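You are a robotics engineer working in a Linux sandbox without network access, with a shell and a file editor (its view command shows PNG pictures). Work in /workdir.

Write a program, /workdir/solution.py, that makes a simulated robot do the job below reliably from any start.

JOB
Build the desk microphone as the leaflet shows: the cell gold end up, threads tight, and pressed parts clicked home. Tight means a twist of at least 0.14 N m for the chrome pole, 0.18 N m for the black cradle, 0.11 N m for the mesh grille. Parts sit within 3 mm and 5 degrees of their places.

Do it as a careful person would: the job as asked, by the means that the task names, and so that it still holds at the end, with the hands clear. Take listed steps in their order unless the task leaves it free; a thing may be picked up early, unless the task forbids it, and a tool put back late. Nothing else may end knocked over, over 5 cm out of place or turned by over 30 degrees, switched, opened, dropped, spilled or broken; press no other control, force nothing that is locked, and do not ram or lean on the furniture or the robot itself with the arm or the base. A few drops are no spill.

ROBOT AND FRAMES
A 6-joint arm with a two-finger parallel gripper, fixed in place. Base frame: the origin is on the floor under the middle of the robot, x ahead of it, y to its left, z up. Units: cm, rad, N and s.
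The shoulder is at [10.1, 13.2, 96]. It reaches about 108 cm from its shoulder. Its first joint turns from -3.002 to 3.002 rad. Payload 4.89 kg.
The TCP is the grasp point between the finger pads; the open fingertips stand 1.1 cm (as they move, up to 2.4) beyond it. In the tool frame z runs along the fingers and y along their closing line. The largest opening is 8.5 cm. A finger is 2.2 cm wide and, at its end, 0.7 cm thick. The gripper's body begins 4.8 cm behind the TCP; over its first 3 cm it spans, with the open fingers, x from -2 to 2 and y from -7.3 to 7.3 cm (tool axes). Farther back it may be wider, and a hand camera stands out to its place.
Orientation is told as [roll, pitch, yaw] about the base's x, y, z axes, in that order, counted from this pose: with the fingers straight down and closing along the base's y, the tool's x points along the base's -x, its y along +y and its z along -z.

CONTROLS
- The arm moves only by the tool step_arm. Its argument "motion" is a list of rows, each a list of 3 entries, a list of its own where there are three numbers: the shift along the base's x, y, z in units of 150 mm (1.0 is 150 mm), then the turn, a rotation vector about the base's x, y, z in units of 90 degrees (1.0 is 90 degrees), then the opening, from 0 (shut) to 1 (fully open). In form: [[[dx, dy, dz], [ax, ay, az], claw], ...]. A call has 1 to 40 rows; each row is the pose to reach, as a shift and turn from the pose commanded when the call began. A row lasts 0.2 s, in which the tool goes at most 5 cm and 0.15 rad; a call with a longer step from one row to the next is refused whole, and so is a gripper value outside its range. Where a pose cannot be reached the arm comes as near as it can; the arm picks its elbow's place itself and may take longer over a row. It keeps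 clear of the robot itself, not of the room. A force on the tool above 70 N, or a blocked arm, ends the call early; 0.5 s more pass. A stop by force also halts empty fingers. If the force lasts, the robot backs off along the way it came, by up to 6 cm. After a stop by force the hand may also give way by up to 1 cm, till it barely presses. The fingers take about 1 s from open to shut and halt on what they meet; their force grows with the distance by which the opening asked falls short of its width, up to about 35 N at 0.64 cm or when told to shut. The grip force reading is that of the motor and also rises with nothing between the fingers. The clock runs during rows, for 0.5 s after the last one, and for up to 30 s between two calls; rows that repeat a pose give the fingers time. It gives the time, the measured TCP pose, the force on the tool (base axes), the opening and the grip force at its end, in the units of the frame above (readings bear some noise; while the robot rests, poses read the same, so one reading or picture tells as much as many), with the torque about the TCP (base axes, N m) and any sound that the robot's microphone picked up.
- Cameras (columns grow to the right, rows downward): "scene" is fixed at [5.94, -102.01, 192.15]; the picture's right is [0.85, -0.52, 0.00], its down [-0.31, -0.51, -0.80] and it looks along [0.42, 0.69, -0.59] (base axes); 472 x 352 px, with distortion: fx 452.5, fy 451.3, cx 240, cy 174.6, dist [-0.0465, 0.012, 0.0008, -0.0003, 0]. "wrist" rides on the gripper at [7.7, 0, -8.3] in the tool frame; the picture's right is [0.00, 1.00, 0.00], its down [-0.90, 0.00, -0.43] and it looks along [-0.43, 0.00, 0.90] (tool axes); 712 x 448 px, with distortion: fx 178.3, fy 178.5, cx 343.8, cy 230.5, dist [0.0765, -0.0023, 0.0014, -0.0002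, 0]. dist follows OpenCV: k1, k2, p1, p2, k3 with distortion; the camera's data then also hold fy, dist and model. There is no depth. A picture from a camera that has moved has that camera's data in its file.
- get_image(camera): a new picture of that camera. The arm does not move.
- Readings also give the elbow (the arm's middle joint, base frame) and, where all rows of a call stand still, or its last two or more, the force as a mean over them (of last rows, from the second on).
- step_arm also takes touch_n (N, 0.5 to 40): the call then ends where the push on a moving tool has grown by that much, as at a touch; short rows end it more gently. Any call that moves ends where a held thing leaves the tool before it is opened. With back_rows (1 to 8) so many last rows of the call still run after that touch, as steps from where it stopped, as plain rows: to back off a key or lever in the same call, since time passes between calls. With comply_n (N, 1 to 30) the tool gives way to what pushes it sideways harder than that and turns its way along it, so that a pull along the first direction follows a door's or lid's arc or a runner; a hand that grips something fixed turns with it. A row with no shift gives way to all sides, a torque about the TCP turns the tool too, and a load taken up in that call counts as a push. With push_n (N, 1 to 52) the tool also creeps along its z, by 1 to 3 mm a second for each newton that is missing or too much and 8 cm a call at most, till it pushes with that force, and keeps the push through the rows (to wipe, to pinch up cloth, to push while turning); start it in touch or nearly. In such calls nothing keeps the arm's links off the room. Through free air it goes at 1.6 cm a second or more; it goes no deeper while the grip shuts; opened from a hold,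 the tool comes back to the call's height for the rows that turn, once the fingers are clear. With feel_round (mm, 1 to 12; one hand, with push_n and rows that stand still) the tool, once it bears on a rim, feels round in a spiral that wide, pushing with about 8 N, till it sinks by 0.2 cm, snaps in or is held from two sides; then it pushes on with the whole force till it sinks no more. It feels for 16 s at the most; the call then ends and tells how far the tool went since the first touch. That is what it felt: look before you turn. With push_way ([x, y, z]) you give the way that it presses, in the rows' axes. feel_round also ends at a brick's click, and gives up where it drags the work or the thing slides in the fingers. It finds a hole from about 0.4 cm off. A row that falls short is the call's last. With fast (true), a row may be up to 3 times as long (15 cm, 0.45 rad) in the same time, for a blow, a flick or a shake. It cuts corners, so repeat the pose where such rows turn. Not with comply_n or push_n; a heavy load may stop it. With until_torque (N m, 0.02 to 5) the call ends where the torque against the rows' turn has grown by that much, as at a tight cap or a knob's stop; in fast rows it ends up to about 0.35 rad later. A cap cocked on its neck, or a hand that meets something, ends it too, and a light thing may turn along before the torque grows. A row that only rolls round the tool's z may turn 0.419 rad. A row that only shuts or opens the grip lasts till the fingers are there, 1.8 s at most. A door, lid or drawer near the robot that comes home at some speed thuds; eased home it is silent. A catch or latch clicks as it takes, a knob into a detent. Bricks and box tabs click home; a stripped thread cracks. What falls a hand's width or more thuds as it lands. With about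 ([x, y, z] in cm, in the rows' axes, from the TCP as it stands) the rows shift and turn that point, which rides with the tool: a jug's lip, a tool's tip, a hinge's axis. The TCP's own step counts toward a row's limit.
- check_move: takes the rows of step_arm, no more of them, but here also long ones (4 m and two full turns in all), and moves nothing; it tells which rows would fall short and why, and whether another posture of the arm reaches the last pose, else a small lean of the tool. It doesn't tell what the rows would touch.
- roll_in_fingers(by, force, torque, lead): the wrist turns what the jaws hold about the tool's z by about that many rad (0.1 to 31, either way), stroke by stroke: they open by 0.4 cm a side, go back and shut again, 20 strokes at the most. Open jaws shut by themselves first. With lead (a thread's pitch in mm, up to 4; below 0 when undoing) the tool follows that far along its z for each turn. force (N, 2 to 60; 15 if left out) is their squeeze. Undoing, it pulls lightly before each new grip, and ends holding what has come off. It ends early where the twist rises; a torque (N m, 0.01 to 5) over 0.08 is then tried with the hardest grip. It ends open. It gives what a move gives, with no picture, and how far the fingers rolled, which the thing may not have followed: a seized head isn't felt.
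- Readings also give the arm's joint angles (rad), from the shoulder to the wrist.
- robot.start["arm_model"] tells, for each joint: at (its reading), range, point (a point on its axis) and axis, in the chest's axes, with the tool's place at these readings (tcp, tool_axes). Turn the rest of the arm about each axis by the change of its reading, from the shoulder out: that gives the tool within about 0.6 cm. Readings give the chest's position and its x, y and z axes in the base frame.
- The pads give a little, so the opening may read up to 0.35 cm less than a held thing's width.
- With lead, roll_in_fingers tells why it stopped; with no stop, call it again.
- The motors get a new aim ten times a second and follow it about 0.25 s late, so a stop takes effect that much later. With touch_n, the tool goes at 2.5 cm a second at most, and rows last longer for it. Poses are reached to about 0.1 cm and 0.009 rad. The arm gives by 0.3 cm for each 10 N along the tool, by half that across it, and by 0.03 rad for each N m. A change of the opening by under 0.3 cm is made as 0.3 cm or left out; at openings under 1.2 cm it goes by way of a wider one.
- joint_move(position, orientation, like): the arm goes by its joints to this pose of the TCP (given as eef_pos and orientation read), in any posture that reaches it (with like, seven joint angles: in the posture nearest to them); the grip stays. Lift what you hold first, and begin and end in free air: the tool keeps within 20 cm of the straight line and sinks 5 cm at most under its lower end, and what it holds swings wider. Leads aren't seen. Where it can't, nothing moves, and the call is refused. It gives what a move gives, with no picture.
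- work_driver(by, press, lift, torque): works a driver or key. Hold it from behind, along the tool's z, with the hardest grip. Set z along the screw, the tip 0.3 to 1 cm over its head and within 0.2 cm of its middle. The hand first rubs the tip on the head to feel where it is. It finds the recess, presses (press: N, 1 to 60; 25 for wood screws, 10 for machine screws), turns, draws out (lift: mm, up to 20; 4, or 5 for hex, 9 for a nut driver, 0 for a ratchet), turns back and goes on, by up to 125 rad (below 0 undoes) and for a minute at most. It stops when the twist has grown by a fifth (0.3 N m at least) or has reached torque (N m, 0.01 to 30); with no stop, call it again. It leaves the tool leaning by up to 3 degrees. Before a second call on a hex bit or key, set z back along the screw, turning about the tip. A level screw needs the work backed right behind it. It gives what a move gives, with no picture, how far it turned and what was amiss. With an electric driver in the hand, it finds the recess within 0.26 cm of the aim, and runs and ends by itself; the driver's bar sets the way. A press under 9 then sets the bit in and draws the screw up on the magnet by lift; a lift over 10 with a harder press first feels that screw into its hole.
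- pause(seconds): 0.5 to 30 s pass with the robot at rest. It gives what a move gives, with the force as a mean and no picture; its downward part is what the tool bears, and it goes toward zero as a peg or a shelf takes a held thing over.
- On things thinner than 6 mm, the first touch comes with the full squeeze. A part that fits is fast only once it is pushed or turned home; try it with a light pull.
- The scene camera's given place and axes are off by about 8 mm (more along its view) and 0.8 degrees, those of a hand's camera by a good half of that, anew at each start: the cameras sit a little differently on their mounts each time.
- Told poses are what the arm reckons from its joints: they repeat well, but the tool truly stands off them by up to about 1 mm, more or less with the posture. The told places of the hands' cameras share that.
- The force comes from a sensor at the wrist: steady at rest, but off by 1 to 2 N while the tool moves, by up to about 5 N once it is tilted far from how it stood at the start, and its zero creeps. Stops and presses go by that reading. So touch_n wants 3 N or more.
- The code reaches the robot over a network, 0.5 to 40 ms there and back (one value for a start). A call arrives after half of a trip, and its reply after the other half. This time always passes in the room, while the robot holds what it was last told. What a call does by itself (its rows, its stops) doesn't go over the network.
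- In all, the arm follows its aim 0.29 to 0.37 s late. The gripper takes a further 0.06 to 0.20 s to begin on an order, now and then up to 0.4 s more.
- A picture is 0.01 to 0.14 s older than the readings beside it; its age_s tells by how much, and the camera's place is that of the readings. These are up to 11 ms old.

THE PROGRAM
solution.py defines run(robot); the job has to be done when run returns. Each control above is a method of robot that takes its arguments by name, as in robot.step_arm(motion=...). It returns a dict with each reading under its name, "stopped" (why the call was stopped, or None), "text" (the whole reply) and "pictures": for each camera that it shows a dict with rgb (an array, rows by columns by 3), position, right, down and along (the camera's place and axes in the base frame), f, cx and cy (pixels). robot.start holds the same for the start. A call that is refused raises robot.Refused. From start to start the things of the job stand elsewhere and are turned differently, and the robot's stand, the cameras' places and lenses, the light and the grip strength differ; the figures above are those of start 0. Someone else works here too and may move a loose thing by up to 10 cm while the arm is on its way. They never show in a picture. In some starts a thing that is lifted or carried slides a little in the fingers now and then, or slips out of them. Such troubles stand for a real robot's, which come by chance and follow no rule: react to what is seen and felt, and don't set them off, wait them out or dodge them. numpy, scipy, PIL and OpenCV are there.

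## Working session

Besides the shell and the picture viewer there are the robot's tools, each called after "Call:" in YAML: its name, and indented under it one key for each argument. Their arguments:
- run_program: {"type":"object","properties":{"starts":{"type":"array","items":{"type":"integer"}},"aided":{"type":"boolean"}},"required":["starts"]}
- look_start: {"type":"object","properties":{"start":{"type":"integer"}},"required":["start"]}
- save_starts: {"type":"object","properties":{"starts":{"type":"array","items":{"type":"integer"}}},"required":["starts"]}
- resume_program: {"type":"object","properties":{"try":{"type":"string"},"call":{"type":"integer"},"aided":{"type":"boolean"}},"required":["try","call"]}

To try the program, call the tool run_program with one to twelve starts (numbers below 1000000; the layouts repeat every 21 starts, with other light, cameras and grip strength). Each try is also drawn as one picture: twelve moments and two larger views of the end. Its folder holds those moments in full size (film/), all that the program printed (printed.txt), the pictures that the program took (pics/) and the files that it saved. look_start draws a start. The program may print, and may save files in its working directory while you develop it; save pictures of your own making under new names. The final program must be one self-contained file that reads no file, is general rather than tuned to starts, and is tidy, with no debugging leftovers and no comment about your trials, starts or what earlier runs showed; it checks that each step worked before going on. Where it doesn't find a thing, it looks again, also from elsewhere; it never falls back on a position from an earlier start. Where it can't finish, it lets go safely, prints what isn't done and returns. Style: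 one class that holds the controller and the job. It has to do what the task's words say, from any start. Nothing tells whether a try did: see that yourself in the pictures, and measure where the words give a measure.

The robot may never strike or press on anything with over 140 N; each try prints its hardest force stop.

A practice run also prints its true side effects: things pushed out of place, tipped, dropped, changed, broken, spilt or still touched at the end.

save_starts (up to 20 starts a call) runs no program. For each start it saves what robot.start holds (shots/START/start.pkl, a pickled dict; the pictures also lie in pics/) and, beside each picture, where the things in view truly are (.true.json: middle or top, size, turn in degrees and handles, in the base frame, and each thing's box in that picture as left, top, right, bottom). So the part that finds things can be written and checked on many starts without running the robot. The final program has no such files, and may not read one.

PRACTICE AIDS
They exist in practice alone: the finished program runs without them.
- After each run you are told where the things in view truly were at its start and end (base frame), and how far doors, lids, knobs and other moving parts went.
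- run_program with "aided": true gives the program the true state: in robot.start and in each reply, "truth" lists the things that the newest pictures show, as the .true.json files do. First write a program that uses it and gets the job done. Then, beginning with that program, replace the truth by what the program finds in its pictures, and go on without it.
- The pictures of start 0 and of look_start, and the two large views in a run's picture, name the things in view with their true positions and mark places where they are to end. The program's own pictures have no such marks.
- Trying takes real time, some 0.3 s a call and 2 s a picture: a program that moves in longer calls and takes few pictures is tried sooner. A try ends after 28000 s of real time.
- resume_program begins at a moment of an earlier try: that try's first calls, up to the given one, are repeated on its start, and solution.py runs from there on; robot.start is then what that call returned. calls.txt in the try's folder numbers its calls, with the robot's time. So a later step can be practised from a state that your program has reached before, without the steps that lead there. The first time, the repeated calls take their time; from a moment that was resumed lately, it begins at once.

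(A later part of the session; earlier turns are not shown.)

Call:
run_program:
  starts: [55,56,57,58,59,60,61,62,63,64,68,74]
  aided: true

```text
start 55: the program ran to its end; ended at 1574 s after 585 calls; force stops 0; side effects: none; picture: runs/030_start55/film.png
truly, at the start (base frame, cm): round stand base middle [80.4, 16.4, 81.7], turned -91.0 degrees; red damping ring middle [88.3, -7.1, 80.4], turned 33.0 degrees; green cell middle [83.4, -2.9, 82.5], turned 77.0 degrees; chrome pole middle [82.5, 6.6, 81.1], turned 3.0 degrees; black cradle middle [72.6, 38.5, 82.1], turned -101.0 degrees; microphone barrel middle [82.7, 44.5, 81.9], turned -123.0 degrees; gold topped capsule middle [74.1, 48.2, 81.5], turned 19.0 degrees; mesh grille middle [80.0, 35.0, 82.6], turned -94.0 degrees; pop shield middle [73.9, -9.2, 92.1], turned -17.0 degrees
truly, at the end (base frame, cm): round stand base middle [80.4, 16.5, 81.7], turned -91.0 degrees; red damping ring middle [80.3, 16.4, 88.7], turned 7.0 degrees; chrome pole middle [80.4, 16.5, 86.2], turned 54.0 degrees; black cradle middle [80.4, 16.5, 91.2], turned 30.0 degrees; microphone barrel middle [80.4, 16.5, 95.2], turned -71.0 degrees; mesh grille middle [80.4, 16.5, 100.6], turned 56.0 degrees; pop shield middle [80.3, 11.0, 93.1], turned 89.0 degrees; oak parts block middle [75.4, -4.2, 81.1], turned -107.0 degrees
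truly, parts that move: top sideboard drawer slides from 0 (shut) to 308 (open) mm: 0 at the start, 0 to 0 on the way, 0 at the end; left sideboard door turns from 0 (shut) to 108 (open) degrees: 0 at the start, 0 to 0 on the way, 0 at the end
barrel: the barrel is not where it was
The microphone is built.
calls 512 pics 73 cpu 102 wall 820

start 56: the program ran to its end; ended at 1573 s after 571 calls; force stops 0; side effects: none; picture: runs/030_start56/film.png
truly, at the start (base frame, cm): round stand base middle [83.0, 7.4, 81.7], turned -94.0 degrees; red damping ring middle [90.7, -6.8, 80.5], turned 75.0 degrees; green cell middle [81.9, -5.9, 82.5], turned 68.0 degrees; chrome pole middle [84.0, -5.8, 81.1], turned -24.0 degrees; black cradle middle [85.0, 32.8, 82.1], turned -153.0 degrees; microphone barrel middle [79.9, 41.8, 81.9], turned -28.0 degrees; gold topped capsule middle [82.3, 25.4, 81.5], turned -152.0 degrees; mesh grille middle [89.6, 22.1, 82.1], turned -91.0 degrees; pop shield middle [78.7, -22.7, 92.1], turned -7.0 degrees
truly, at the end (base frame, cm): round stand base middle [83.1, 7.3, 81.7], turned -95.0 degrees; red damping ring middle [83.0, 7.3, 88.7], turned 32.0 degrees; chrome pole middle [83.1, 7.3, 86.2], turned -160.0 degrees; black cradle middle [83.1, 7.3, 91.2], turned -31.0 degrees; microphone barrel middle [83.1, 7.3, 95.2], turned 155.0 degrees; mesh grille middle [83.1, 7.3, 100.6], turned -22.0 degrees; pop shield middle [82.6, 1.8, 93.1], turned 85.0 degrees
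truly, parts that move: top sideboard drawer slides from 0 (shut) to 308 (open) mm: 0 at the start, 0 to 0 on the way, 0 at the end; left sideboard door turns from 0 (shut) to 108 (open) degrees: 0 at the start, 0 to 0 on the way, 0 at the end
ring: the ring is not where it was
The microphone is built.
calls 499 pics 72 cpu 112 wall 829

start 57: the program ran to its end; ended at 1599 s after 599 calls; force stops 0; side effects: none; picture: runs/030_start57/film.png
truly, at the start (base frame, cm): round stand base middle [80.9, 6.4, 81.7], turned -90.0 degrees; red damping ring middle [83.0, -8.3, 80.4], turned 162.0 degrees; green cell middle [92.3, -19.0, 82.5], turned -164.0 degrees; chrome pole middle [87.9, -19.8, 81.1], turned 82.0 degrees; black cradle middle [79.0, 25.9, 82.1], turned -102.0 degrees; microphone barrel middle [80.9, 35.3, 81.9], turned 72.0 degrees; gold topped capsule middle [74.1, 17.3, 81.5], turned -45.0 degrees; mesh grille middle [82.7, 18.3, 82.1], turned 25.0 degrees; pop shield middle [74.1, -16.8, 92.1], turned 6.0 degrees; oak parts block middle [73.6, -11.7, 81.1], turned -84.0 degrees
truly, at the end (base frame, cm): round stand base middle [81.1, 6.4, 81.7], turned -91.0 degrees; red damping ring middle [81.1, 6.4, 88.7], turned 51.0 degrees; chrome pole middle [81.1, 6.4, 86.2], turned -118.0 degrees; black cradle middle [81.1, 6.4, 91.2], turned -23.0 degrees; microphone barrel middle [81.1, 6.4, 95.2], turned -177.0 degrees; mesh grille middle [81.1, 6.4, 100.6], turned -52.0 degrees; pop shield middle [81.0, 0.9, 93.1], turned -91.0 degrees; oak parts block middle [73.6, -11.7, 81.1], turned -84.0 degrees
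truly, parts that move: top sideboard drawer slides from 0 (shut) to 308 (open) mm: 0 at the start, 0 to 0 on the way, 0 at the end; left sideboard door turns from 0 (shut) to 108 (open) degrees: 0 at the start, 0 to 0 on the way, 0 at the end
The microphone is built.
calls 535 pics 64 cpu 98 wall 841

start 58: the program ran to its end; ended at 1479 s after 536 calls; force stops 0; side effects: none; picture: runs/030_start58/film.png
truly, at the start (base frame, cm): round stand base middle [89.0, 5.5, 81.7], turned -100.0 degrees; red damping ring middle [91.4, -26.0, 80.4], turned -103.0 degrees; green cell middle [80.4, -7.6, 82.5], turned 6.0 degrees; chrome pole middle [91.0, -13.7, 81.1], turned -74.0 degrees; black cradle middle [82.0, 19.6, 82.1], turned -103.0 degrees; microphone barrel middle [93.1, 24.9, 84.3], turned -65.0 degrees; gold topped capsule middle [87.0, 30.4, 81.5], turned -52.0 degrees; mesh grille middle [91.1, 18.5, 82.6], turned -95.0 degrees; pop shield middle [83.6, -26.1, 92.1], turned -4.0 degrees
truly, at the end (base frame, cm): round stand base middle [89.0, 5.4, 81.7], turned -100.0 degrees; red damping ring middle [89.1, 5.3, 88.7], turned -133.0 degrees; chrome pole middle [89.0, 5.4, 86.2], turned 14.0 degrees; black cradle middle [89.0, 5.4, 91.2], turned 31.0 degrees; microphone barrel middle [89.0, 5.4, 95.2], turned -68.0 degrees; mesh grille middle [89.0, 5.4, 100.6], turned 58.0 degrees; pop shield middle [88.1, 0.0, 93.1], turned 80.0 degrees
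truly, parts that move: top sideboard drawer slides from 0 (shut) to 308 (open) mm: 0 at the start, 0 to 0 on the way, 0 at the end; left sideboard door turns from 0 (shut) to 108 (open) degrees: 0 at the start, 0 to 0 on the way, 0 at the end
The microphone is built.
calls 476 pics 60 cpu 79 wall 757

start 59: the program ran to its end; ended at 1422 s after 551 calls; force stops 0; side effects: none; picture: runs/030_start59/film.png
truly, at the start (base frame, cm): round stand base middle [47.6, 63.9, 81.7], turned -54.0 degrees; red damping ring middle [55.6, 46.9, 80.4], turned -125.0 degrees; green cell middle [72.8, 54.1, 82.5], turned 90.0 degrees; chrome pole middle [60.9, 37.2, 81.1], turned -91.0 degrees; black cradle middle [40.2, 75.3, 82.1], turned -28.0 degrees; microphone barrel middle [34.6, 83.4, 81.9], turned 9.0 degrees; gold topped capsule middle [28.4, 73.2, 81.5], turned 14.0 degrees; mesh grille middle [23.6, 82.7, 82.1], turned 87.0 degrees; pop shield middle [69.4, 46.7, 92.1], turned 61.0 degrees
truly, at the end (base frame, cm): round stand base middle [47.7, 64.0, 81.7], turned -55.0 degrees; red damping ring middle [47.7, 64.0, 88.7], turned -123.0 degrees; chrome pole middle [47.7, 64.0, 86.2], turned 85.0 degrees; black cradle middle [47.7, 64.0, 91.2], turned 109.0 degrees; microphone barrel middle [47.7, 64.0, 95.2], turned -133.0 degrees; mesh grille middle [47.7, 64.0, 100.6], turned -35.0 degrees; pop shield middle [50.9, 59.5, 93.1], turned 126.0 degrees
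truly, parts that move: top sideboard drawer slides from 0 (shut) to 308 (open) mm: 0 at the start, 0 to 0 on the way, 0 at the end; left sideboard door turns from 0 (shut) to 108 (open) degrees: 0 at the start, 0 to 0 on the way, 0 at the end
The microphone is built.
calls 489 pics 62 cpu 79 wall 752

start 60: the program ran to its end; ended at 1146 s after 421 calls; force stops 0; side effects: none; picture: runs/030_start60/film.png
truly, at the start (base frame, cm): round stand base middle [89.0, 12.6, 81.7], turned -154.0 degrees; red damping ring middle [82.5, 0.0, 80.4], turned 7.0 degrees; green cell middle [94.6, -10.9, 82.5], turned -169.0 degrees; chrome pole middle [95.0, -2.4, 81.1], turned -106.0 degrees; black cradle middle [84.0, 26.4, 82.1], turned -179.0 degrees; microphone barrel middle [84.2, 43.0, 81.9], turned -114.0 degrees; gold topped capsule middle [83.2, 34.4, 81.5], turned 139.0 degrees; mesh grille middle [93.5, 27.8, 82.6], turned -87.0 degrees; pop shield middle [87.8, -13.7, 92.1], turned 0.0 degrees
truly, at the end (base frame, cm): round stand base middle [88.9, 12.6, 81.7], turned -154.0 degrees; red damping ring middle [88.9, 12.7, 88.7], turned 3.0 degrees; green cell middle [94.6, -10.9, 82.5], turned -169.0 degrees; chrome pole middle [88.9, 12.6, 86.2], turned 21.0 degrees; black cradle middle [88.9, 12.6, 91.2], turned -48.0 degrees; microphone barrel middle [83.7, 41.5, 81.9], turned -149.0 degrees; gold topped capsule middle [83.2, 34.4, 81.5], turned 139.0 degrees; mesh grille middle [93.5, 27.8, 82.6], turned -87.0 degrees; pop shield middle [87.8, -13.7, 92.1], turned 0.0 degrees
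truly, parts that move: top sideboard drawer slides from 0 (shut) to 308 (open) mm: 0 at the start, 0 to 0 on the way, 0 at the end; left sideboard door turns from 0 (shut) to 108 (open) degrees: 0 at the start, 0 to 0 on the way, 0 at the end
barrel: the barrel has slipped
barrel: the barrel is not where it was
barrel: the barrel is not where it was
barrel: the barrel is not where it was
barrel: the barrel is not where it was
barrel: the barrel is not where it was
Not done: barrel, cell, capsule, grille, shield.
calls 334 pics 86 cpu 170 wall 788

start 61: the program ran to its end; ended at 1673 s after 616 calls; force stops 0; side effects: none; picture: runs/030_start61/film.png
truly, at the start (base frame, cm): round stand base middle [89.6, 11.0, 81.7], turned -79.0 degrees; red damping ring middle [95.3, -7.2, 80.4], turned -36.0 degrees; green cell middle [94.6, -15.5, 82.5], turned -96.0 degrees; chrome pole middle [87.7, -2.8, 81.1], turned -36.0 degrees; black cradle middle [83.5, 25.8, 82.1], turned -111.0 degrees; microphone barrel middle [82.9, 42.2, 81.9], turned -123.0 degrees; gold topped capsule middle [88.9, 35.1, 81.5], turned 168.0 degrees; mesh grille middle [92.2, 28.8, 82.1], turned 15.0 degrees; pop shield middle [88.6, -19.1, 92.1], turned 9.0 degrees
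truly, at the end (base frame, cm): round stand base middle [89.5, 10.9, 81.7], turned -80.0 degrees; red damping ring middle [89.5, 11.0, 88.7], turned -33.0 degrees; chrome pole middle [89.5, 10.9, 86.2], turned -142.0 degrees; black cradle middle [89.5, 10.9, 91.2], turned 16.0 degrees; microphone barrel middle [89.5, 10.9, 95.2], turned 146.0 degrees; mesh grille middle [89.5, 10.9, 100.6], turned -60.0 degrees; pop shield middle [90.5, 5.5, 93.1], turned 100.0 degrees
truly, parts that move: top sideboard drawer slides from 0 (shut) to 308 (open) mm: 0 at the start, 0 to 0 on the way, 0 at the end; left sideboard door turns from 0 (shut) to 108 (open) degrees: 0 at the start, 0 to 0 on the way, 0 at the end
pole: the pole has slipped
The microphone is built.
calls 541 pics 74 cpu 106 wall 854

start 62: the program ran to its end; ended at 1144 s after 411 calls; force stops 0; side effects: none; picture: runs/030_start62/film.png
truly, at the start (base frame, cm): round stand base middle [80.1, 16.9, 81.7], turned -87.0 degrees; red damping ring middle [87.5, -10.2, 80.4], turned -136.0 degrees; green cell middle [74.3, -12.2, 82.5], turned -90.0 degrees; chrome pole middle [77.5, -20.1, 81.1], turned 176.0 degrees; black cradle middle [76.3, 28.5, 82.1], turned -85.0 degrees; microphone barrel middle [76.1, 37.9, 81.9], turned 80.0 degrees; gold topped capsule middle [71.9, 48.2, 81.5], turned 22.0 degrees; mesh grille middle [83.5, 30.1, 82.1], turned 35.0 degrees; pop shield middle [78.7, -5.9, 92.1], turned 1.0 degrees; oak parts block middle [78.7, -0.7, 81.1], turned -89.0 degrees
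truly, at the end (base frame, cm): round stand base middle [80.2, 16.9, 81.7], turned -87.0 degrees; red damping ring middle [85.3, -14.7, 81.5], turned 167.0 degrees; green cell middle [74.3, -12.2, 82.5], turned -90.0 degrees; chrome pole middle [80.2, 16.9, 86.2], turned 18.0 degrees; black cradle middle [76.3, 28.5, 82.1], turned -85.0 degrees; microphone barrel middle [76.1, 37.9, 81.9], turned 80.0 degrees; gold topped capsule middle [71.9, 48.2, 81.5], turned 22.0 degrees; mesh grille middle [83.5, 30.1, 82.1], turned 35.0 degrees; pop shield middle [78.7, -5.9, 92.1], turned 1.0 degrees; oak parts block middle [78.7, -0.7, 81.1], turned -89.0 degrees
truly, parts that move: top sideboard drawer slides from 0 (shut) to 308 (open) mm: 0 at the start, 0 to 0 on the way, 0 at the end
ring: the ring has slipped
ring: the ring does not come to bear
ring: the base is not where it was
ring: the ring does not come to bear
ring: the ring does not come to bear
ring: the ring does not come to bear
Not done: ring, cradle, barrel, cell, capsule, grille, shield.
calls 331 pics 79 cpu 166 wall 698

start 63: the program ran to its end; ended at 1233 s after 466 calls; force stops 0; side effects: none; picture: runs/030_start63/film.png
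truly, at the start (base frame, cm): round stand base middle [78.6, 12.9, 81.7], turned -103.0 degrees; red damping ring middle [70.6, -0.2, 80.4], turned 167.0 degrees; green cell middle [84.7, -0.9, 82.5], turned -77.0 degrees; chrome pole middle [89.2, -16.2, 81.1], turned 122.0 degrees; black cradle middle [81.7, 26.4, 82.1], turned 34.0 degrees; microphone barrel middle [85.1, 41.7, 81.9], turned -100.0 degrees; gold topped capsule middle [73.6, 25.5, 81.5], turned 141.0 degrees; mesh grille middle [74.4, 49.1, 82.1], turned 155.0 degrees; pop shield middle [76.3, -9.8, 92.1], turned 1.0 degrees
truly, at the end (base frame, cm): round stand base middle [78.6, 13.0, 81.7], turned -102.0 degrees; red damping ring middle [78.6, 13.0, 88.7], turned 153.0 degrees; green cell middle [84.7, -0.9, 82.5], turned -77.0 degrees; chrome pole middle [78.6, 13.0, 86.2], turned -38.0 degrees; black cradle middle [75.2, 35.6, 82.1], turned -33.0 degrees; microphone barrel middle [85.1, 41.7, 81.9], turned -100.0 degrees; gold topped capsule middle [73.6, 25.5, 81.5], turned 141.0 degrees; mesh grille middle [74.4, 49.1, 82.1], turned 155.0 degrees; pop shield middle [76.3, -9.8, 92.1], turned 1.0 degrees
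truly, parts that move: top sideboard drawer slides from 0 (shut) to 308 (open) mm: 0 at the start, 0 to 0 on the way, 0 at the end; left sideboard door turns from 0 (shut) to 108 (open) degrees: 0 at the start, 0 to 0 on the way, 0 at the end
pole: the pole has slipped
cradle: the cradle has slipped
cradle: the cradle is not on the base
cradle: the cradle does not come to bear
cradle: the cradle does not come to bear
cradle: the cradle does not come to bear
cradle: the cradle does not come to bear
Not done: cradle, barrel, cell, capsule, grille, shield.
calls 371 pics 93 cpu 169 wall 741

start 64: the program ran to its end; ended at 1568 s after 590 calls; force stops 0; side effects: none; picture: runs/030_start64/film.png
truly, at the start (base frame, cm): round stand base middle [82.6, 10.0, 81.7], turned 174.0 degrees; red damping ring middle [80.4, -2.0, 80.4], turned 127.0 degrees; green cell middle [78.6, -23.9, 82.5], turned 30.0 degrees; chrome pole middle [91.9, -15.5, 81.1], turned -163.0 degrees; black cradle middle [88.0, 22.2, 82.1], turned -11.0 degrees; microphone barrel middle [85.9, 32.0, 81.9], turned -139.0 degrees; gold topped capsule middle [79.0, 21.7, 81.5], turned -94.0 degrees; mesh grille middle [79.2, 40.2, 82.1], turned -128.0 degrees; pop shield middle [82.8, -18.7, 92.1], turned 0.0 degrees; oak parts block middle [82.8, -13.5, 81.1], turned -90.0 degrees
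truly, at the end (base frame, cm): round stand base middle [82.6, 10.0, 81.7], turned 174.0 degrees; red damping ring middle [82.6, 10.0, 88.7], turned 125.0 degrees; chrome pole middle [82.6, 10.0, 86.2], turned -49.0 degrees; black cradle middle [82.6, 10.0, 91.2], turned 119.0 degrees; microphone barrel middle [82.6, 10.0, 95.2], turned 167.0 degrees; mesh grille middle [82.6, 10.0, 100.6], turned -30.0 degrees; pop shield middle [77.1, 10.6, 93.1], turned -6.0 degrees
truly, parts that move: top sideboard drawer slides from 0 (shut) to 308 (open) mm: 0 at the start, 0 to 0 on the way, 0 at the end; left sideboard door turns from 0 (shut) to 108 (open) degrees: 0 at the start, 0 to 0 on the way, 0 at the end
The microphone is built.
calls 527 pics 63 cpu 90 wall 827

start 68: the program ran to its end; ended at 2242 s after 805 calls; force stops 0; side effects: none; picture: runs/030_start68/film.png
truly, at the start (base frame, cm): round stand base middle [83.0, 17.3, 81.7], turned 11.0 degrees; red damping ring middle [88.3, 4.0, 80.4], turned -19.0 degrees; green cell middle [77.2, 5.1, 82.5], turned 178.0 degrees; chrome pole middle [74.6, -4.9, 81.1], turned 100.0 degrees; black cradle middle [78.9, 33.1, 82.1], turned -79.0 degrees; microphone barrel middle [86.2, 41.6, 81.9], turned 12.0 degrees; gold topped capsule middle [76.3, 40.7, 81.5], turned 143.0 degrees; mesh grille middle [88.2, 32.0, 82.1], turned 47.0 degrees; pop shield middle [81.6, -9.0, 92.1], turned 1.0 degrees
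truly, at the end (base frame, cm): round stand base middle [83.0, 17.1, 81.7], turned 10.0 degrees; red damping ring middle [83.0, 17.0, 88.7], turned -143.0 degrees; chrome pole middle [83.0, 17.1, 86.2], turned -84.0 degrees; black cradle middle [83.0, 17.1, 91.2], turned 56.0 degrees; microphone barrel middle [83.0, 17.1, 95.2], turned 179.0 degrees; mesh grille middle [83.0, 17.1, 100.6], turned -93.0 degrees; pop shield middle [91.8, 1.9, 80.6], turned -77.0 degrees; oak parts block middle [81.5, -3.8, 81.1], turned -89.0 degrees
truly, parts that move: top sideboard drawer slides from 0 (shut) to 308 (open) mm: 0 at the start, 0 to 0 on the way, 0 at the end; left sideboard door turns from 0 (shut) to 108 (open) degrees: 0 at the start, 0 to 0 on the way, 0 at the end
grille: the grille is not where it was
shield: the shield does not go in
shield: the arm has fallen short
shield: the shield does not go in
shield: the shield cannot be got at
shield: the shield cannot be got at
shield: the shield cannot be got at
Not done: shield.
calls 658 pics 147 cpu 196 wall 1107

start 74: the program ran to its end; ended at 1891 s after 659 calls; force stops 0; side effects: none; picture: runs/030_start74/film.png
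truly, at the start (base frame, cm): round stand base middle [78.2, 10.6, 81.7], turned 14.0 degrees; red damping ring middle [85.2, -10.0, 80.4], turned -109.0 degrees; green cell middle [78.9, -2.2, 82.5], turned -27.0 degrees; chrome pole middle [71.5, -9.9, 81.1], turned -50.0 degrees; black cradle middle [74.6, 24.2, 82.1], turned -74.0 degrees; microphone barrel middle [69.8, 41.4, 81.9], turned -31.0 degrees; gold topped capsule middle [73.3, 32.2, 81.5], turned -21.0 degrees; mesh grille middle [82.5, 32.7, 82.1], turned 97.0 degrees; pop shield middle [77.9, -17.7, 92.1], turned -1.0 degrees
truly, at the end (base frame, cm): round stand base middle [78.4, 10.6, 81.7], turned 13.0 degrees; red damping ring middle [78.4, 10.6, 88.7], turned -123.0 degrees; chrome pole middle [78.4, 10.6, 86.2], turned 137.0 degrees; black cradle middle [78.4, 10.6, 91.2], turned 59.0 degrees; microphone barrel middle [78.4, 10.6, 95.2], turned -174.0 degrees; mesh grille middle [78.4, 10.6, 100.6], turned -56.0 degrees; pop shield middle [79.1, -14.7, 82.8], turned 101.0 degrees; oak parts block middle [78.3, -12.2, 81.1], turned -90.0 degrees
truly, parts that move: top sideboard drawer slides from 0 (shut) to 308 (open) mm: 0 at the start, 0 to 0 on the way, 0 at the end; left sideboard door turns from 0 (shut) to 108 (open) degrees: 0 at the start, 0 to 0 on the way, 0 at the end
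shield: the arm has met something
shield: the shield has slipped
shield: the arm has met something
shield: the arm has met something
shield: the shield has slipped
shield: the shield is not where it was
Not done: shield.
calls 561 pics 96 cpu 152 wall 952
```

```bash
cd /workdir/dev; python show.py 030_start60 'barrel' | grep -E 'FIT barrel|SETBACK|left' | cut -c1-200; echo; python show.py 030_start62 '\(ring' | grep -E 'FIT ring|SETBACK|left|grip|feel|FIT stack' | cut -c1-200 | head -50
```

```text
279 rrel)/offer/fetch/shift/take/confirm/refit FIT barrel moved [-2.3  2.   0. ] 4.6deg err [-3.6  2.6  0. ] tilt 90 col 2.00 lin 0.37 area 3684
291 rrel)/offer/fetch/shift/take/confirm/refit FIT barrel moved [-3.3  0.9  0. ] 0.2deg err [-3.1  2.   0. ] tilt 90 col 2.25 lin 0.37 area 3682
297 (barrel)/offer/fetch/shift/take/glide 6  t784 [81.78 44.29 85.95] q6 -1.51 F [-0.2, 0.7, -0.6] Tz -0.02 w 2.56 row 6: the held thing left the tool
297 (barrel)/offer/fetch/shift/take/glide SETBACK ('the barrel has slipped',)
314 (barrel)/survey/take_stock/refit FIT barrel moved [-8.   3.9  0. ] 0.0deg err [ 168.5 -277.6   24. ] tilt 90 col -2.58 lin 0.31 area 2834
321 rrel)/offer/fetch/shift/take/confirm/refit FIT barrel moved [-12. -12.   0.] 0.0deg err [ 156.5 -289.6   24. ] tilt 90 col -2.37 lin 0.20 area 3648
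321 (barrel)/offer/fetch/shift/take/confirm SETBACK ('the barrel is not where it was',)
338 (barrel)/survey/take_stock/refit FIT barrel moved [-2.6 -4.5  0. ] 0.0deg err [ 165.9 -282.1   24. ] tilt 90 col -2.44 lin 0.29 area 2776
338 (barrel)/survey/take_stock/refit FIT barrel moved [-7.   3.7  0. ] 0.0deg err [ 166.5 -159.7   24. ] tilt 90 col -2.49 lin 0.29 area 2882
346 rrel)/offer/fetch/shift/take/confirm/refit FIT barrel moved [ 1.2 -1.5  0. ] 0.0deg err [ 167.7 -161.2   24. ] tilt 90 col -2.85 lin 0.25 area 3032
346 (barrel)/offer/fetch/shift/take/confirm SETBACK ('the barrel is not where it was',)
362 (barrel)/survey/take_stock/refit FIT barrel moved [-8.  -0.2  0. ] 0.0deg err [ 158.5 -159.9   24. ] tilt 90 col -2.32 lin 0.26 area 2955
362 (barrel)/survey/take_stock/refit FIT barrel moved [-7.4  8.   0. ] 0.0deg err [ 168.2 -241.3   24. ] tilt 90 col -2.21 lin 0.31 area 2815
369 rrel)/offer/fetch/shift/take/confirm/refit FIT barrel moved [ 0.9 11.8  0. ] 0.0deg err [ 169.  -229.5   24. ] tilt 90 col -2.35 lin 0.24 area 3380
369 (barrel)/offer/fetch/shift/take/confirm SETBACK ('the barrel is not where it was',)
386 (barrel)/survey/take_stock/refit FIT barrel moved [-3.1  8.   0. ] 0.0deg err [ 165.1 -233.4   24. ] tilt 90 col -1.96 lin 0.30 area 3035
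386 (barrel)/survey/take_stock/refit FIT barrel moved [-6.6  2.6  0. ] 0.0deg err [ 170.3 -276.9   24. ] tilt 90 col -2.56 lin 0.31 area 2796
393 rrel)/offer/fetch/shift/take/confirm/refit FIT barrel moved [-10.8 -10.9   0. ] 0.0deg err [ 159.4 -287.8   24. ] tilt 90 col -2.20 lin 0.20 area 3570
393 (barrel)/offer/fetch/shift/take/confirm SETBACK ('the barrel is not where it was',)
410 (barrel)/survey/take_stock/refit FIT barrel moved [-0.5 -3.   0. ] 0.0deg err [ 169.8 -279.9   24. ] tilt 90 col -2.60 lin 0.31 area 2795
410 (barrel)/survey/take_stock/refit FIT barrel moved [-2.7 -8.   0. ] 0.0deg err [ 172.4 -194.8   24. ] tilt 90 col -2.35 lin 0.34 area 3070
418 rrel)/offer/fetch/shift/take/confirm/refit FIT barrel moved [ -5.1 -12.    0. ] 0.0deg err [ 167.2 -206.8   24. ] tilt 90 col -1.90 lin 0.25 area 3672
418 (barrel)/offer/fetch/shift/take/confirm SETBACK ('the barrel is not where it was',)

146 ring)/offer/fetch/shift/take/confirm/refit FIT ring moved [-0.  -0.4  0. ] 0.0deg err [ 0.  -0.5  0.5] tilt 0 col 2.99 lin 0.57 area 1034
150 fer/fetch/shift/take/close_on/feel_towards 11 touch_n=4 t414 [ 87.51 -10.28  82.71] q6 -2.66 F [-0.2, -0.1, -0.3] Tz -0.01 w 4.93 
151 ring)/offer/fetch/shift/take/close_on/grip 1  t415 [ 87.52 -10.28  82.71] q6 -2.66 F [0.2, 0.7, 0.0] Tz 0.0 w 3.13 
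153 (ring)/offer/fetch/shift/set_down/travel 23  t421 [ 86.33 -14.47  90.37] q6 -1.59 F [-0.2, 0.4, -0.4] Tz -0.04 w 2.93 row 15: the held thing left the tool
153 (ring)/offer/fetch/shift/set_down/travel SETBACK ('the ring has slipped',)
170 (ring)/survey/take_stock/refit FIT ring moved [ 0.3 -0.3  0. ] 0.0deg err [  4.2  -8.4 -10.5] tilt 90 col -0.26 lin 0.34 area 570
170 (ring)/survey/take_stock/refit FIT ring moved [-0.1  0.1  0. ] 0.0deg err [  4.1  -8.3 -10.5] tilt 90 col -0.25 lin 0.34 area 570
178 (ring)/offer/fetch/take/confirm/refit FIT ring moved [-6.8  0.4  0. ] 0.0deg err [ -2.7  -7.9 -10.5] tilt 90 col 2.22 lin 0.34 area 1039
182 ng)/offer/fetch/take/close_on/feel_towards 10 touch_n=4 t505 [ 85.38 -15.41  82.58] q6 1.41 F [-0.1, 0.9, 0.4] Tz 0.01 w 4.93 
183 (ring)/offer/fetch/take/close_on/grip 1  t506 [ 85.37 -15.42  82.48] q6 1.41 F [-0.1, 0.2, 0.2] Tz 0.01 w 2.93 
184 (ring)/offer/fetch/take/let_go/grip 1  t507 [ 85.37 -15.43  82.48] q6 1.41 F [-0.2, 0.4, 0.0] Tz 0.0 w 4.93 
191 ng)/offer/fetch/take/close_on/feel_towards 11 touch_n=4 t527 [ 85.3  -15.36  82.52] q6 -0.17 F [0.1, 0.3, -0.7] Tz 0.0 w 4.93 
192 (ring)/offer/fetch/take/close_on/grip 1  t528 [ 85.3  -15.36  82.52] q6 -0.17 F [0.2, 0.5, -0.4] Tz 0.0 w 2.93 
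197 (ring)/offer/feel_towards 8 touch_n=4 t541 [80.2  16.99 93.22] q6 0.21 F [-0.1, 0.3, 0.1] Tz -0.01 w 2.93 
199 (ring)/offer/feel_towards 26 touch_n=4 t548 [80.12 17.03 90.03] q6 0.21 F [-0.5, 0.2, 0.0] Tz 0.0 w 2.93 
199 (ring)/offer SETBACK ('the ring does not come to bear',)
200 (ring)/back_off/feel_towards 21 touch_n=5 t553 [80.11 17.03 97.12] q6 0.21 F [0.5, 0.4, -0.6] Tz -0.04 w 2.93 
203 (ring)/back_off/set_down/feel_towards 30 touch_n=4 t568 [ 85.3  -15.4   82.43] q6 -0.17 F [0.3, 0.8, 0.0] Tz -0.01 w 2.93 row 23: touch
204 (ring)/back_off/set_down/let_go/grip 1  t569 [ 85.3  -15.4   82.43] q6 -0.17 F [0.7, 0.5, -0.5] Tz -0.01 w 4.93 
222 (ring)/survey/take_stock/refit FIT ring moved [ 3.9 -2.4  0. ] 0.0deg err [  2.7 -10.1 -10.5] tilt 90 col -0.00 lin 0.38 area 549
222 (ring)/survey/take_stock/refit FIT ring moved [ 4.3 -2.3  0. ] 0.0deg err [  3.1 -10.1 -10.5] tilt 90 col -0.06 lin 0.38 area 555
222 (ring)/survey/take_stock/refit FIT ring moved [-0.1  0.1  0. ] 0.0deg err [  3.  -10.  -10.5] tilt 90 col -0.06 lin 0.38 area 559
230 (ring)/offer/fetch/take/confirm/refit FIT ring moved [-4.4  4.   0. ] 0.0deg err [ -1.4  -6.  -10.5] tilt 90 col 2.15 lin 0.40 area 1068
234 ng)/offer/fetch/take/close_on/feel_towards 10 touch_n=4 t648 [ 85.35 -15.25  82.56] q6 1.41 F [0.6, 0.4, -0.4] Tz -0.01 w 4.93 
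235 (ring)/offer/fetch/take/close_on/grip 1  t650 [ 85.35 -15.25  82.58] q6 1.41 F [0.3, -0.1, -0.1] Tz 0.0 w 3.13 
236 (ring)/offer/fetch/take/let_go/grip 1  t651 [ 85.35 -15.25  82.57] q6 1.41 F [0.5, 0.3, -0.2] Tz -0.01 w 4.87 
243 ng)/offer/fetch/take/close_on/feel_towards 10 touch_n=4 t668 [ 85.42 -15.22  82.62] q6 -0.16 F [0.3, 0.2, 0.0] Tz 0.0 w 4.87 
244 (ring)/offer/fetch/take/close_on/grip 1  t670 [ 85.42 -15.22  82.62] q6 -0.17 F [0.5, 0.1, -0.4] Tz 0.0 w 2.87 
248 (ring)/offer/confirm SETBACK ('the base is not where it was',)
249 (ring)/back_off/feel_towards 12 touch_n=5 t684 [80.31 17.   97.23] q6 0.21 F [0.8, 0.6, -1.2] Tz -0.04 w 2.87 
252 (ring)/back_off/set_down/feel_towards 30 touch_n=4 t698 [ 85.41 -15.26  82.45] q6 -0.16 F [0.7, 1.0, 0.5] Tz -0.02 w 2.87 row 25: touch
253 (ring)/back_off/set_down/let_go/grip 1  t700 [ 85.41 -15.26  82.45] q6 -0.16 F [0.5, 0.6, -0.3] Tz 0.0 w 4.87 
271 (ring)/survey/take_stock/refit FIT ring moved [ 4.3 -4.3  0. ] 0.0deg err [  2.9 -10.4 -10.5] tilt 90 col -0.09 lin 0.38 area 563
271 (ring)/survey/take_stock/refit FIT ring moved [ 3.9 -4.3  0. ] 0.0deg err [  2.5 -10.4 -10.5] tilt 90 col -0.06 lin 0.38 area 562
271 (ring)/survey/take_stock/refit FIT ring moved [0.1 0.  0. ] 0.0deg err [  2.6 -10.4 -10.5] tilt 90 col -0.06 lin 0.38 area 562
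279 (ring)/offer/fetch/take/confirm/refit FIT ring moved [-4.9  1.9  0. ] 0.0deg err [ -2.3  -8.5 -10.5] tilt 90 col 2.18 lin 0.34 area 1055
283 ng)/offer/fetch/take/close_on/feel_towards 10 touch_n=4 t782 [ 85.22 -15.35  82.56] q6 1.41 F [0.5, 0.3, 0.2] Tz 0.01 w 4.93 
284 (ring)/offer/fetch/take/close_on/grip 1  t783 [ 85.22 -15.35  82.56] q6 1.41 F [0.3, 0.2, 0.3] Tz 0.0 w 3.13 
285 (ring)/offer/fetch/take/let_go/grip 1  t784 [ 85.22 -15.35  82.56] q6 1.41 F [0.3, 0.3, -0.1] Tz -0.01 w 4.87 
292 ng)/offer/fetch/take/close_on/feel_towards 10 touch_n=4 t803 [ 85.17 -15.41  82.57] q6 -0.17 F [0.2, 0.5, -0.1] Tz 0.0 w 4.87 
293 (ring)/offer/fetch/take/close_on/grip 1  t804 [ 85.17 -15.41  82.57] q6 -0.17 F [0.7, 0.8, 0.0] Tz 0.0 w 2.87 
298 (ring)/offer/feel_towards 8 touch_n=4 t818 [80.25 17.07 93.33] q6 0.21 F [-0.1, 0.5, -0.3] Tz -0.03 w 2.87 
302 (ring)/offer/feel_towards 26 touch_n=4 t828 [80.16 17.02 90.04] q6 0.21 F [0.1, -0.1, 0.3] Tz 0.0 w 2.87 
302 (ring)/offer SETBACK ('the ring does not come to bear',)
303 (ring)/back_off/feel_towards 21 touch_n=5 t833 [80.19 16.96 97.2 ] q6 0.21 F [0.0, 0.8, -1.3] Tz -0.01 w 2.87 
306 (ring)/back_off/set_down/feel_towards 30 touch_n=4 t848 [ 85.17 -15.43  82.45] q6 -0.17 F [0.2, 0.2, 0.5] Tz 0.01 w 2.87 row 25: touch
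307 (ring)/back_off/set_down/let_go/grip 1  t849 [ 85.17 -15.44  82.45] q6 -0.17 F [0.0, 0.0, 0.3] Tz 0.0 w 4.87 
325 (ring)/survey/take_stock/refit FIT ring moved [ 4.6 -2.2  0. ] 0.0deg err [  2.6 -10.4 -10.5] tilt 90 col -0.05 lin 0.39 area 565
325 (ring)/survey/take_stock/refit FIT ring moved [ 4.7 -2.2  0. ] 0.0deg err [  2.7 -10.4 -10.5] tilt 90 col -0.06 lin 0.39 area 564
325 (ring)/survey/take_stock/refit FIT ring moved [ 0.2 -0.   0. ] 0.0deg err [  2.9 -10.4 -10.5] tilt 90 col -0.07 lin 0.39 area 563
```

```bash
cd /workdir/dev; python show.py 030_start63 '\(cradle' | grep -E 'FIT cradle|SETBACK|left|grip|feel|FIT stack' | cut -c1-200 | head -40
```

```text
210 (cradle)/offer/fetch/take/confirm/refit FIT cradle moved [ 0.7 -0.7  0. ] 0.0deg err [-0.2 -1.   0. ] tilt 0 col 2.93 lin 0.41 area 2581
214 le)/offer/fetch/take/close_on/feel_towards 15 touch_n=4 t579 [81.65 26.34 83.45] q6 1.59 F [-0.9, -0.6, 0.0] Tz 0.02 w 6.47 
215 (cradle)/offer/fetch/take/close_on/grip 1  t581 [81.65 26.36 83.47] q6 1.59 F [-1.1, -0.9, -0.1] Tz 0.01 w 4.81 
216 (cradle)/offer/fetch/take/let_go/grip 1  t582 [81.65 26.35 83.47] q6 1.59 F [-1.0, -1.0, 0.1] Tz 0.01 w 6.55 
222 le)/offer/fetch/take/close_on/feel_towards 15 touch_n=4 t596 [81.68 26.45 83.51] q6 0.03 F [-0.7, -0.4, -0.5] Tz 0.03 w 6.55 
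223 (cradle)/offer/fetch/take/close_on/grip 1  t598 [81.68 26.45 83.54] q6 0.03 F [-1.0, -0.3, 2.0] Tz 0.03 w 4.81 
225 (cradle)/offer/travel 23  t604 [80.26 17.93 97.37] q6 -1.72 F [-1.1, -0.6, -0.1] Tz 0.02 w 0.61 heard: thud | row 19: the held thing left the tool
225 (cradle)/offer/travel SETBACK ('the cradle has slipped',)
248 (cradle)/fix/gauge/grip 1  t661 [78.67 13.05 97.37] q6 1.56 F [-1.9, -0.4, -0.5] Tz 0.02 w 3.6 
249 (cradle)/fix/gauge/feel_towards 18 touch_n=4 t665 [78.64 13.03 95.08] q6 1.57 F [-1.2, -0.8, -0.4] Tz 0.03 w 3.6 
250 (cradle)/fix SETBACK ('the cradle is not on the base',)
266 (cradle)/survey/take_stock/refit FIT cradle moved [-0.   0.5  0. ] 1.8deg err [7.9 7.6 0. ] tilt 90 col 2.09 lin 0.43 area 2399
266 (cradle)/survey/take_stock/refit FIT cradle moved [0.3 0.5 0. ] 1.8deg err [8.1 8.1 0. ] tilt 90 col 2.13 lin 0.43 area 2372
273 adle)/offer/fetch/shift/take/confirm/refit FIT cradle moved [1.6 0.7 0. ] 1.1deg err [9.7 8.8 0. ] tilt 90 col 2.54 lin 0.43 area 2276
277 fer/fetch/shift/take/close_on/feel_towards 16 touch_n=4 t745 [86.99 27.61 83.34] q6 2.51 F [-3.2, -2.7, -0.3] Tz 0.04 w 6.53 
278 adle)/offer/fetch/shift/take/close_on/grip 1  t747 [86.99 27.61 83.36] q6 2.51 F [-2.8, -2.6, 0.0] Tz 0.06 w 4.76 
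282 e)/offer/fetch/shift/set_down/feel_towards 22 touch_n=4 t761 [74.44 34.72 82.3 ] q6 0.15 F [-0.6, -1.6, -0.4] Tz 0.2 w 4.76 
283 le)/offer/fetch/shift/set_down/let_go/grip 1  t762 [74.44 34.72 82.3 ] q6 0.15 F [-0.6, -1.7, -0.4] Tz 0.19 w 6.53 
286 (cradle)/offer/fetch/take/confirm/refit FIT cradle moved [-2.1  4.4  0. ] 0.0deg err [-3.3  3.7  0. ] tilt 180 col 0.64 lin 0.31 area 2594
289 le)/offer/fetch/take/close_on/feel_towards 15 touch_n=4 t776 [75.25 35.26 83.39] q6 1.61 F [-0.8, -0.7, 0.6] Tz 0.03 w 6.53 
290 (cradle)/offer/fetch/take/close_on/grip 1  t778 [75.25 35.26 83.41] q6 1.61 F [-0.7, -0.8, 0.5] Tz 0.02 w 4.76 
291 (cradle)/offer/fetch/take/let_go/grip 1  t780 [75.26 35.26 83.41] q6 1.61 F [-0.8, -0.7, 0.6] Tz 0.02 w 6.55 
297 le)/offer/fetch/take/close_on/feel_towards 16 touch_n=4 t794 [75.25 35.24 83.46] q6 0.04 F [-0.9, -0.6, -0.2] Tz 0.04 w 6.55 
298 (cradle)/offer/fetch/take/close_on/grip 1  t796 [75.25 35.24 83.48] q6 0.04 F [-0.9, -0.7, -0.1] Tz 0.03 w 4.76 
303 (cradle)/offer/feel_towards 11 touch_n=4 t808 [78.63 13.01 94.26] q6 -2.80 F [-0.9, -0.7, -0.7] Tz 0.03 w 4.76 
307 (cradle)/offer/feel_towards 20 touch_n=4 t818 [78.66 13.06 91.86] q6 -2.80 F [-1.4, -0.4, 0.0] Tz 0.03 w 4.76 
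307 (cradle)/offer SETBACK ('the cradle does not come to bear',)
308 (cradle)/back_off/feel_towards 19 touch_n=5 t822 [78.65 13.05 98.14] q6 -2.80 F [-0.8, -0.8, -1.0] Tz 0.0 w 4.76 
311 (cradle)/back_off/set_down/feel_towards 30 touch_n=4 t834 [75.28 35.26 83.82] q6 0.04 F [-0.8, -0.6, 0.4] Tz 0.03 w 4.76 row 21: touch
312 (cradle)/back_off/set_down/let_go/grip 1  t835 [75.28 35.26 83.82] q6 0.04 F [-1.1, -1.0, 0.0] Tz 0.03 w 6.55 
330 (cradle)/survey/take_stock/refit FIT cradle moved [0. 1. 0.] 0.0deg err [-0.4  1.4  0. ] tilt 180 col 1.05 lin 0.33 area 3061
330 (cradle)/survey/take_stock/refit FIT cradle moved [-0.3  1.4  0. ] 0.0deg err [-0.8  1.9  0. ] tilt 180 col 1.06 lin 0.33 area 3054
330 (cradle)/survey/take_stock/refit FIT cradle moved [-0.  0.  0.] 0.0deg err [-0.8  1.9  0. ] tilt 180 col 1.06 lin 0.33 area 3054
337 (cradle)/offer/fetch/take/confirm/refit FIT cradle moved [-2.5  2.3  0. ] 0.0deg err [-3.3  4.2  0. ] tilt 180 col 0.56 lin 0.29 area 2583
341 le)/offer/fetch/take/close_on/feel_towards 15 touch_n=4 t909 [75.28 35.42 83.47] q6 1.61 F [-0.6, -1.2, -0.3] Tz 0.03 w 6.53 
342 (cradle)/offer/fetch/take/close_on/grip 1  t911 [75.22 35.44 83.44] q6 1.61 F [-0.7, -1.2, 0.2] Tz 0.02 w 4.76 
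343 (cradle)/offer/fetch/take/let_go/grip 1  t912 [75.22 35.44 83.44] q6 1.61 F [-0.6, -1.5, 0.0] Tz 0.02 w 6.55 
349 le)/offer/fetch/take/close_on/feel_towards 15 touch_n=4 t926 [75.29 35.38 83.48] q6 0.04 F [-0.5, -0.7, 0.3] Tz 0.03 w 6.55 
350 (cradle)/offer/fetch/take/close_on/grip 1  t928 [75.29 35.37 83.49] q6 0.04 F [-0.5, -0.4, 0.3] Tz 0.03 w 4.76 
355 (cradle)/offer/feel_towards 12 touch_n=4 t941 [78.58 13.09 94.22] q6 -2.80 F [-0.9, -1.4, -0.1] Tz 0.02 w 4.76 
```

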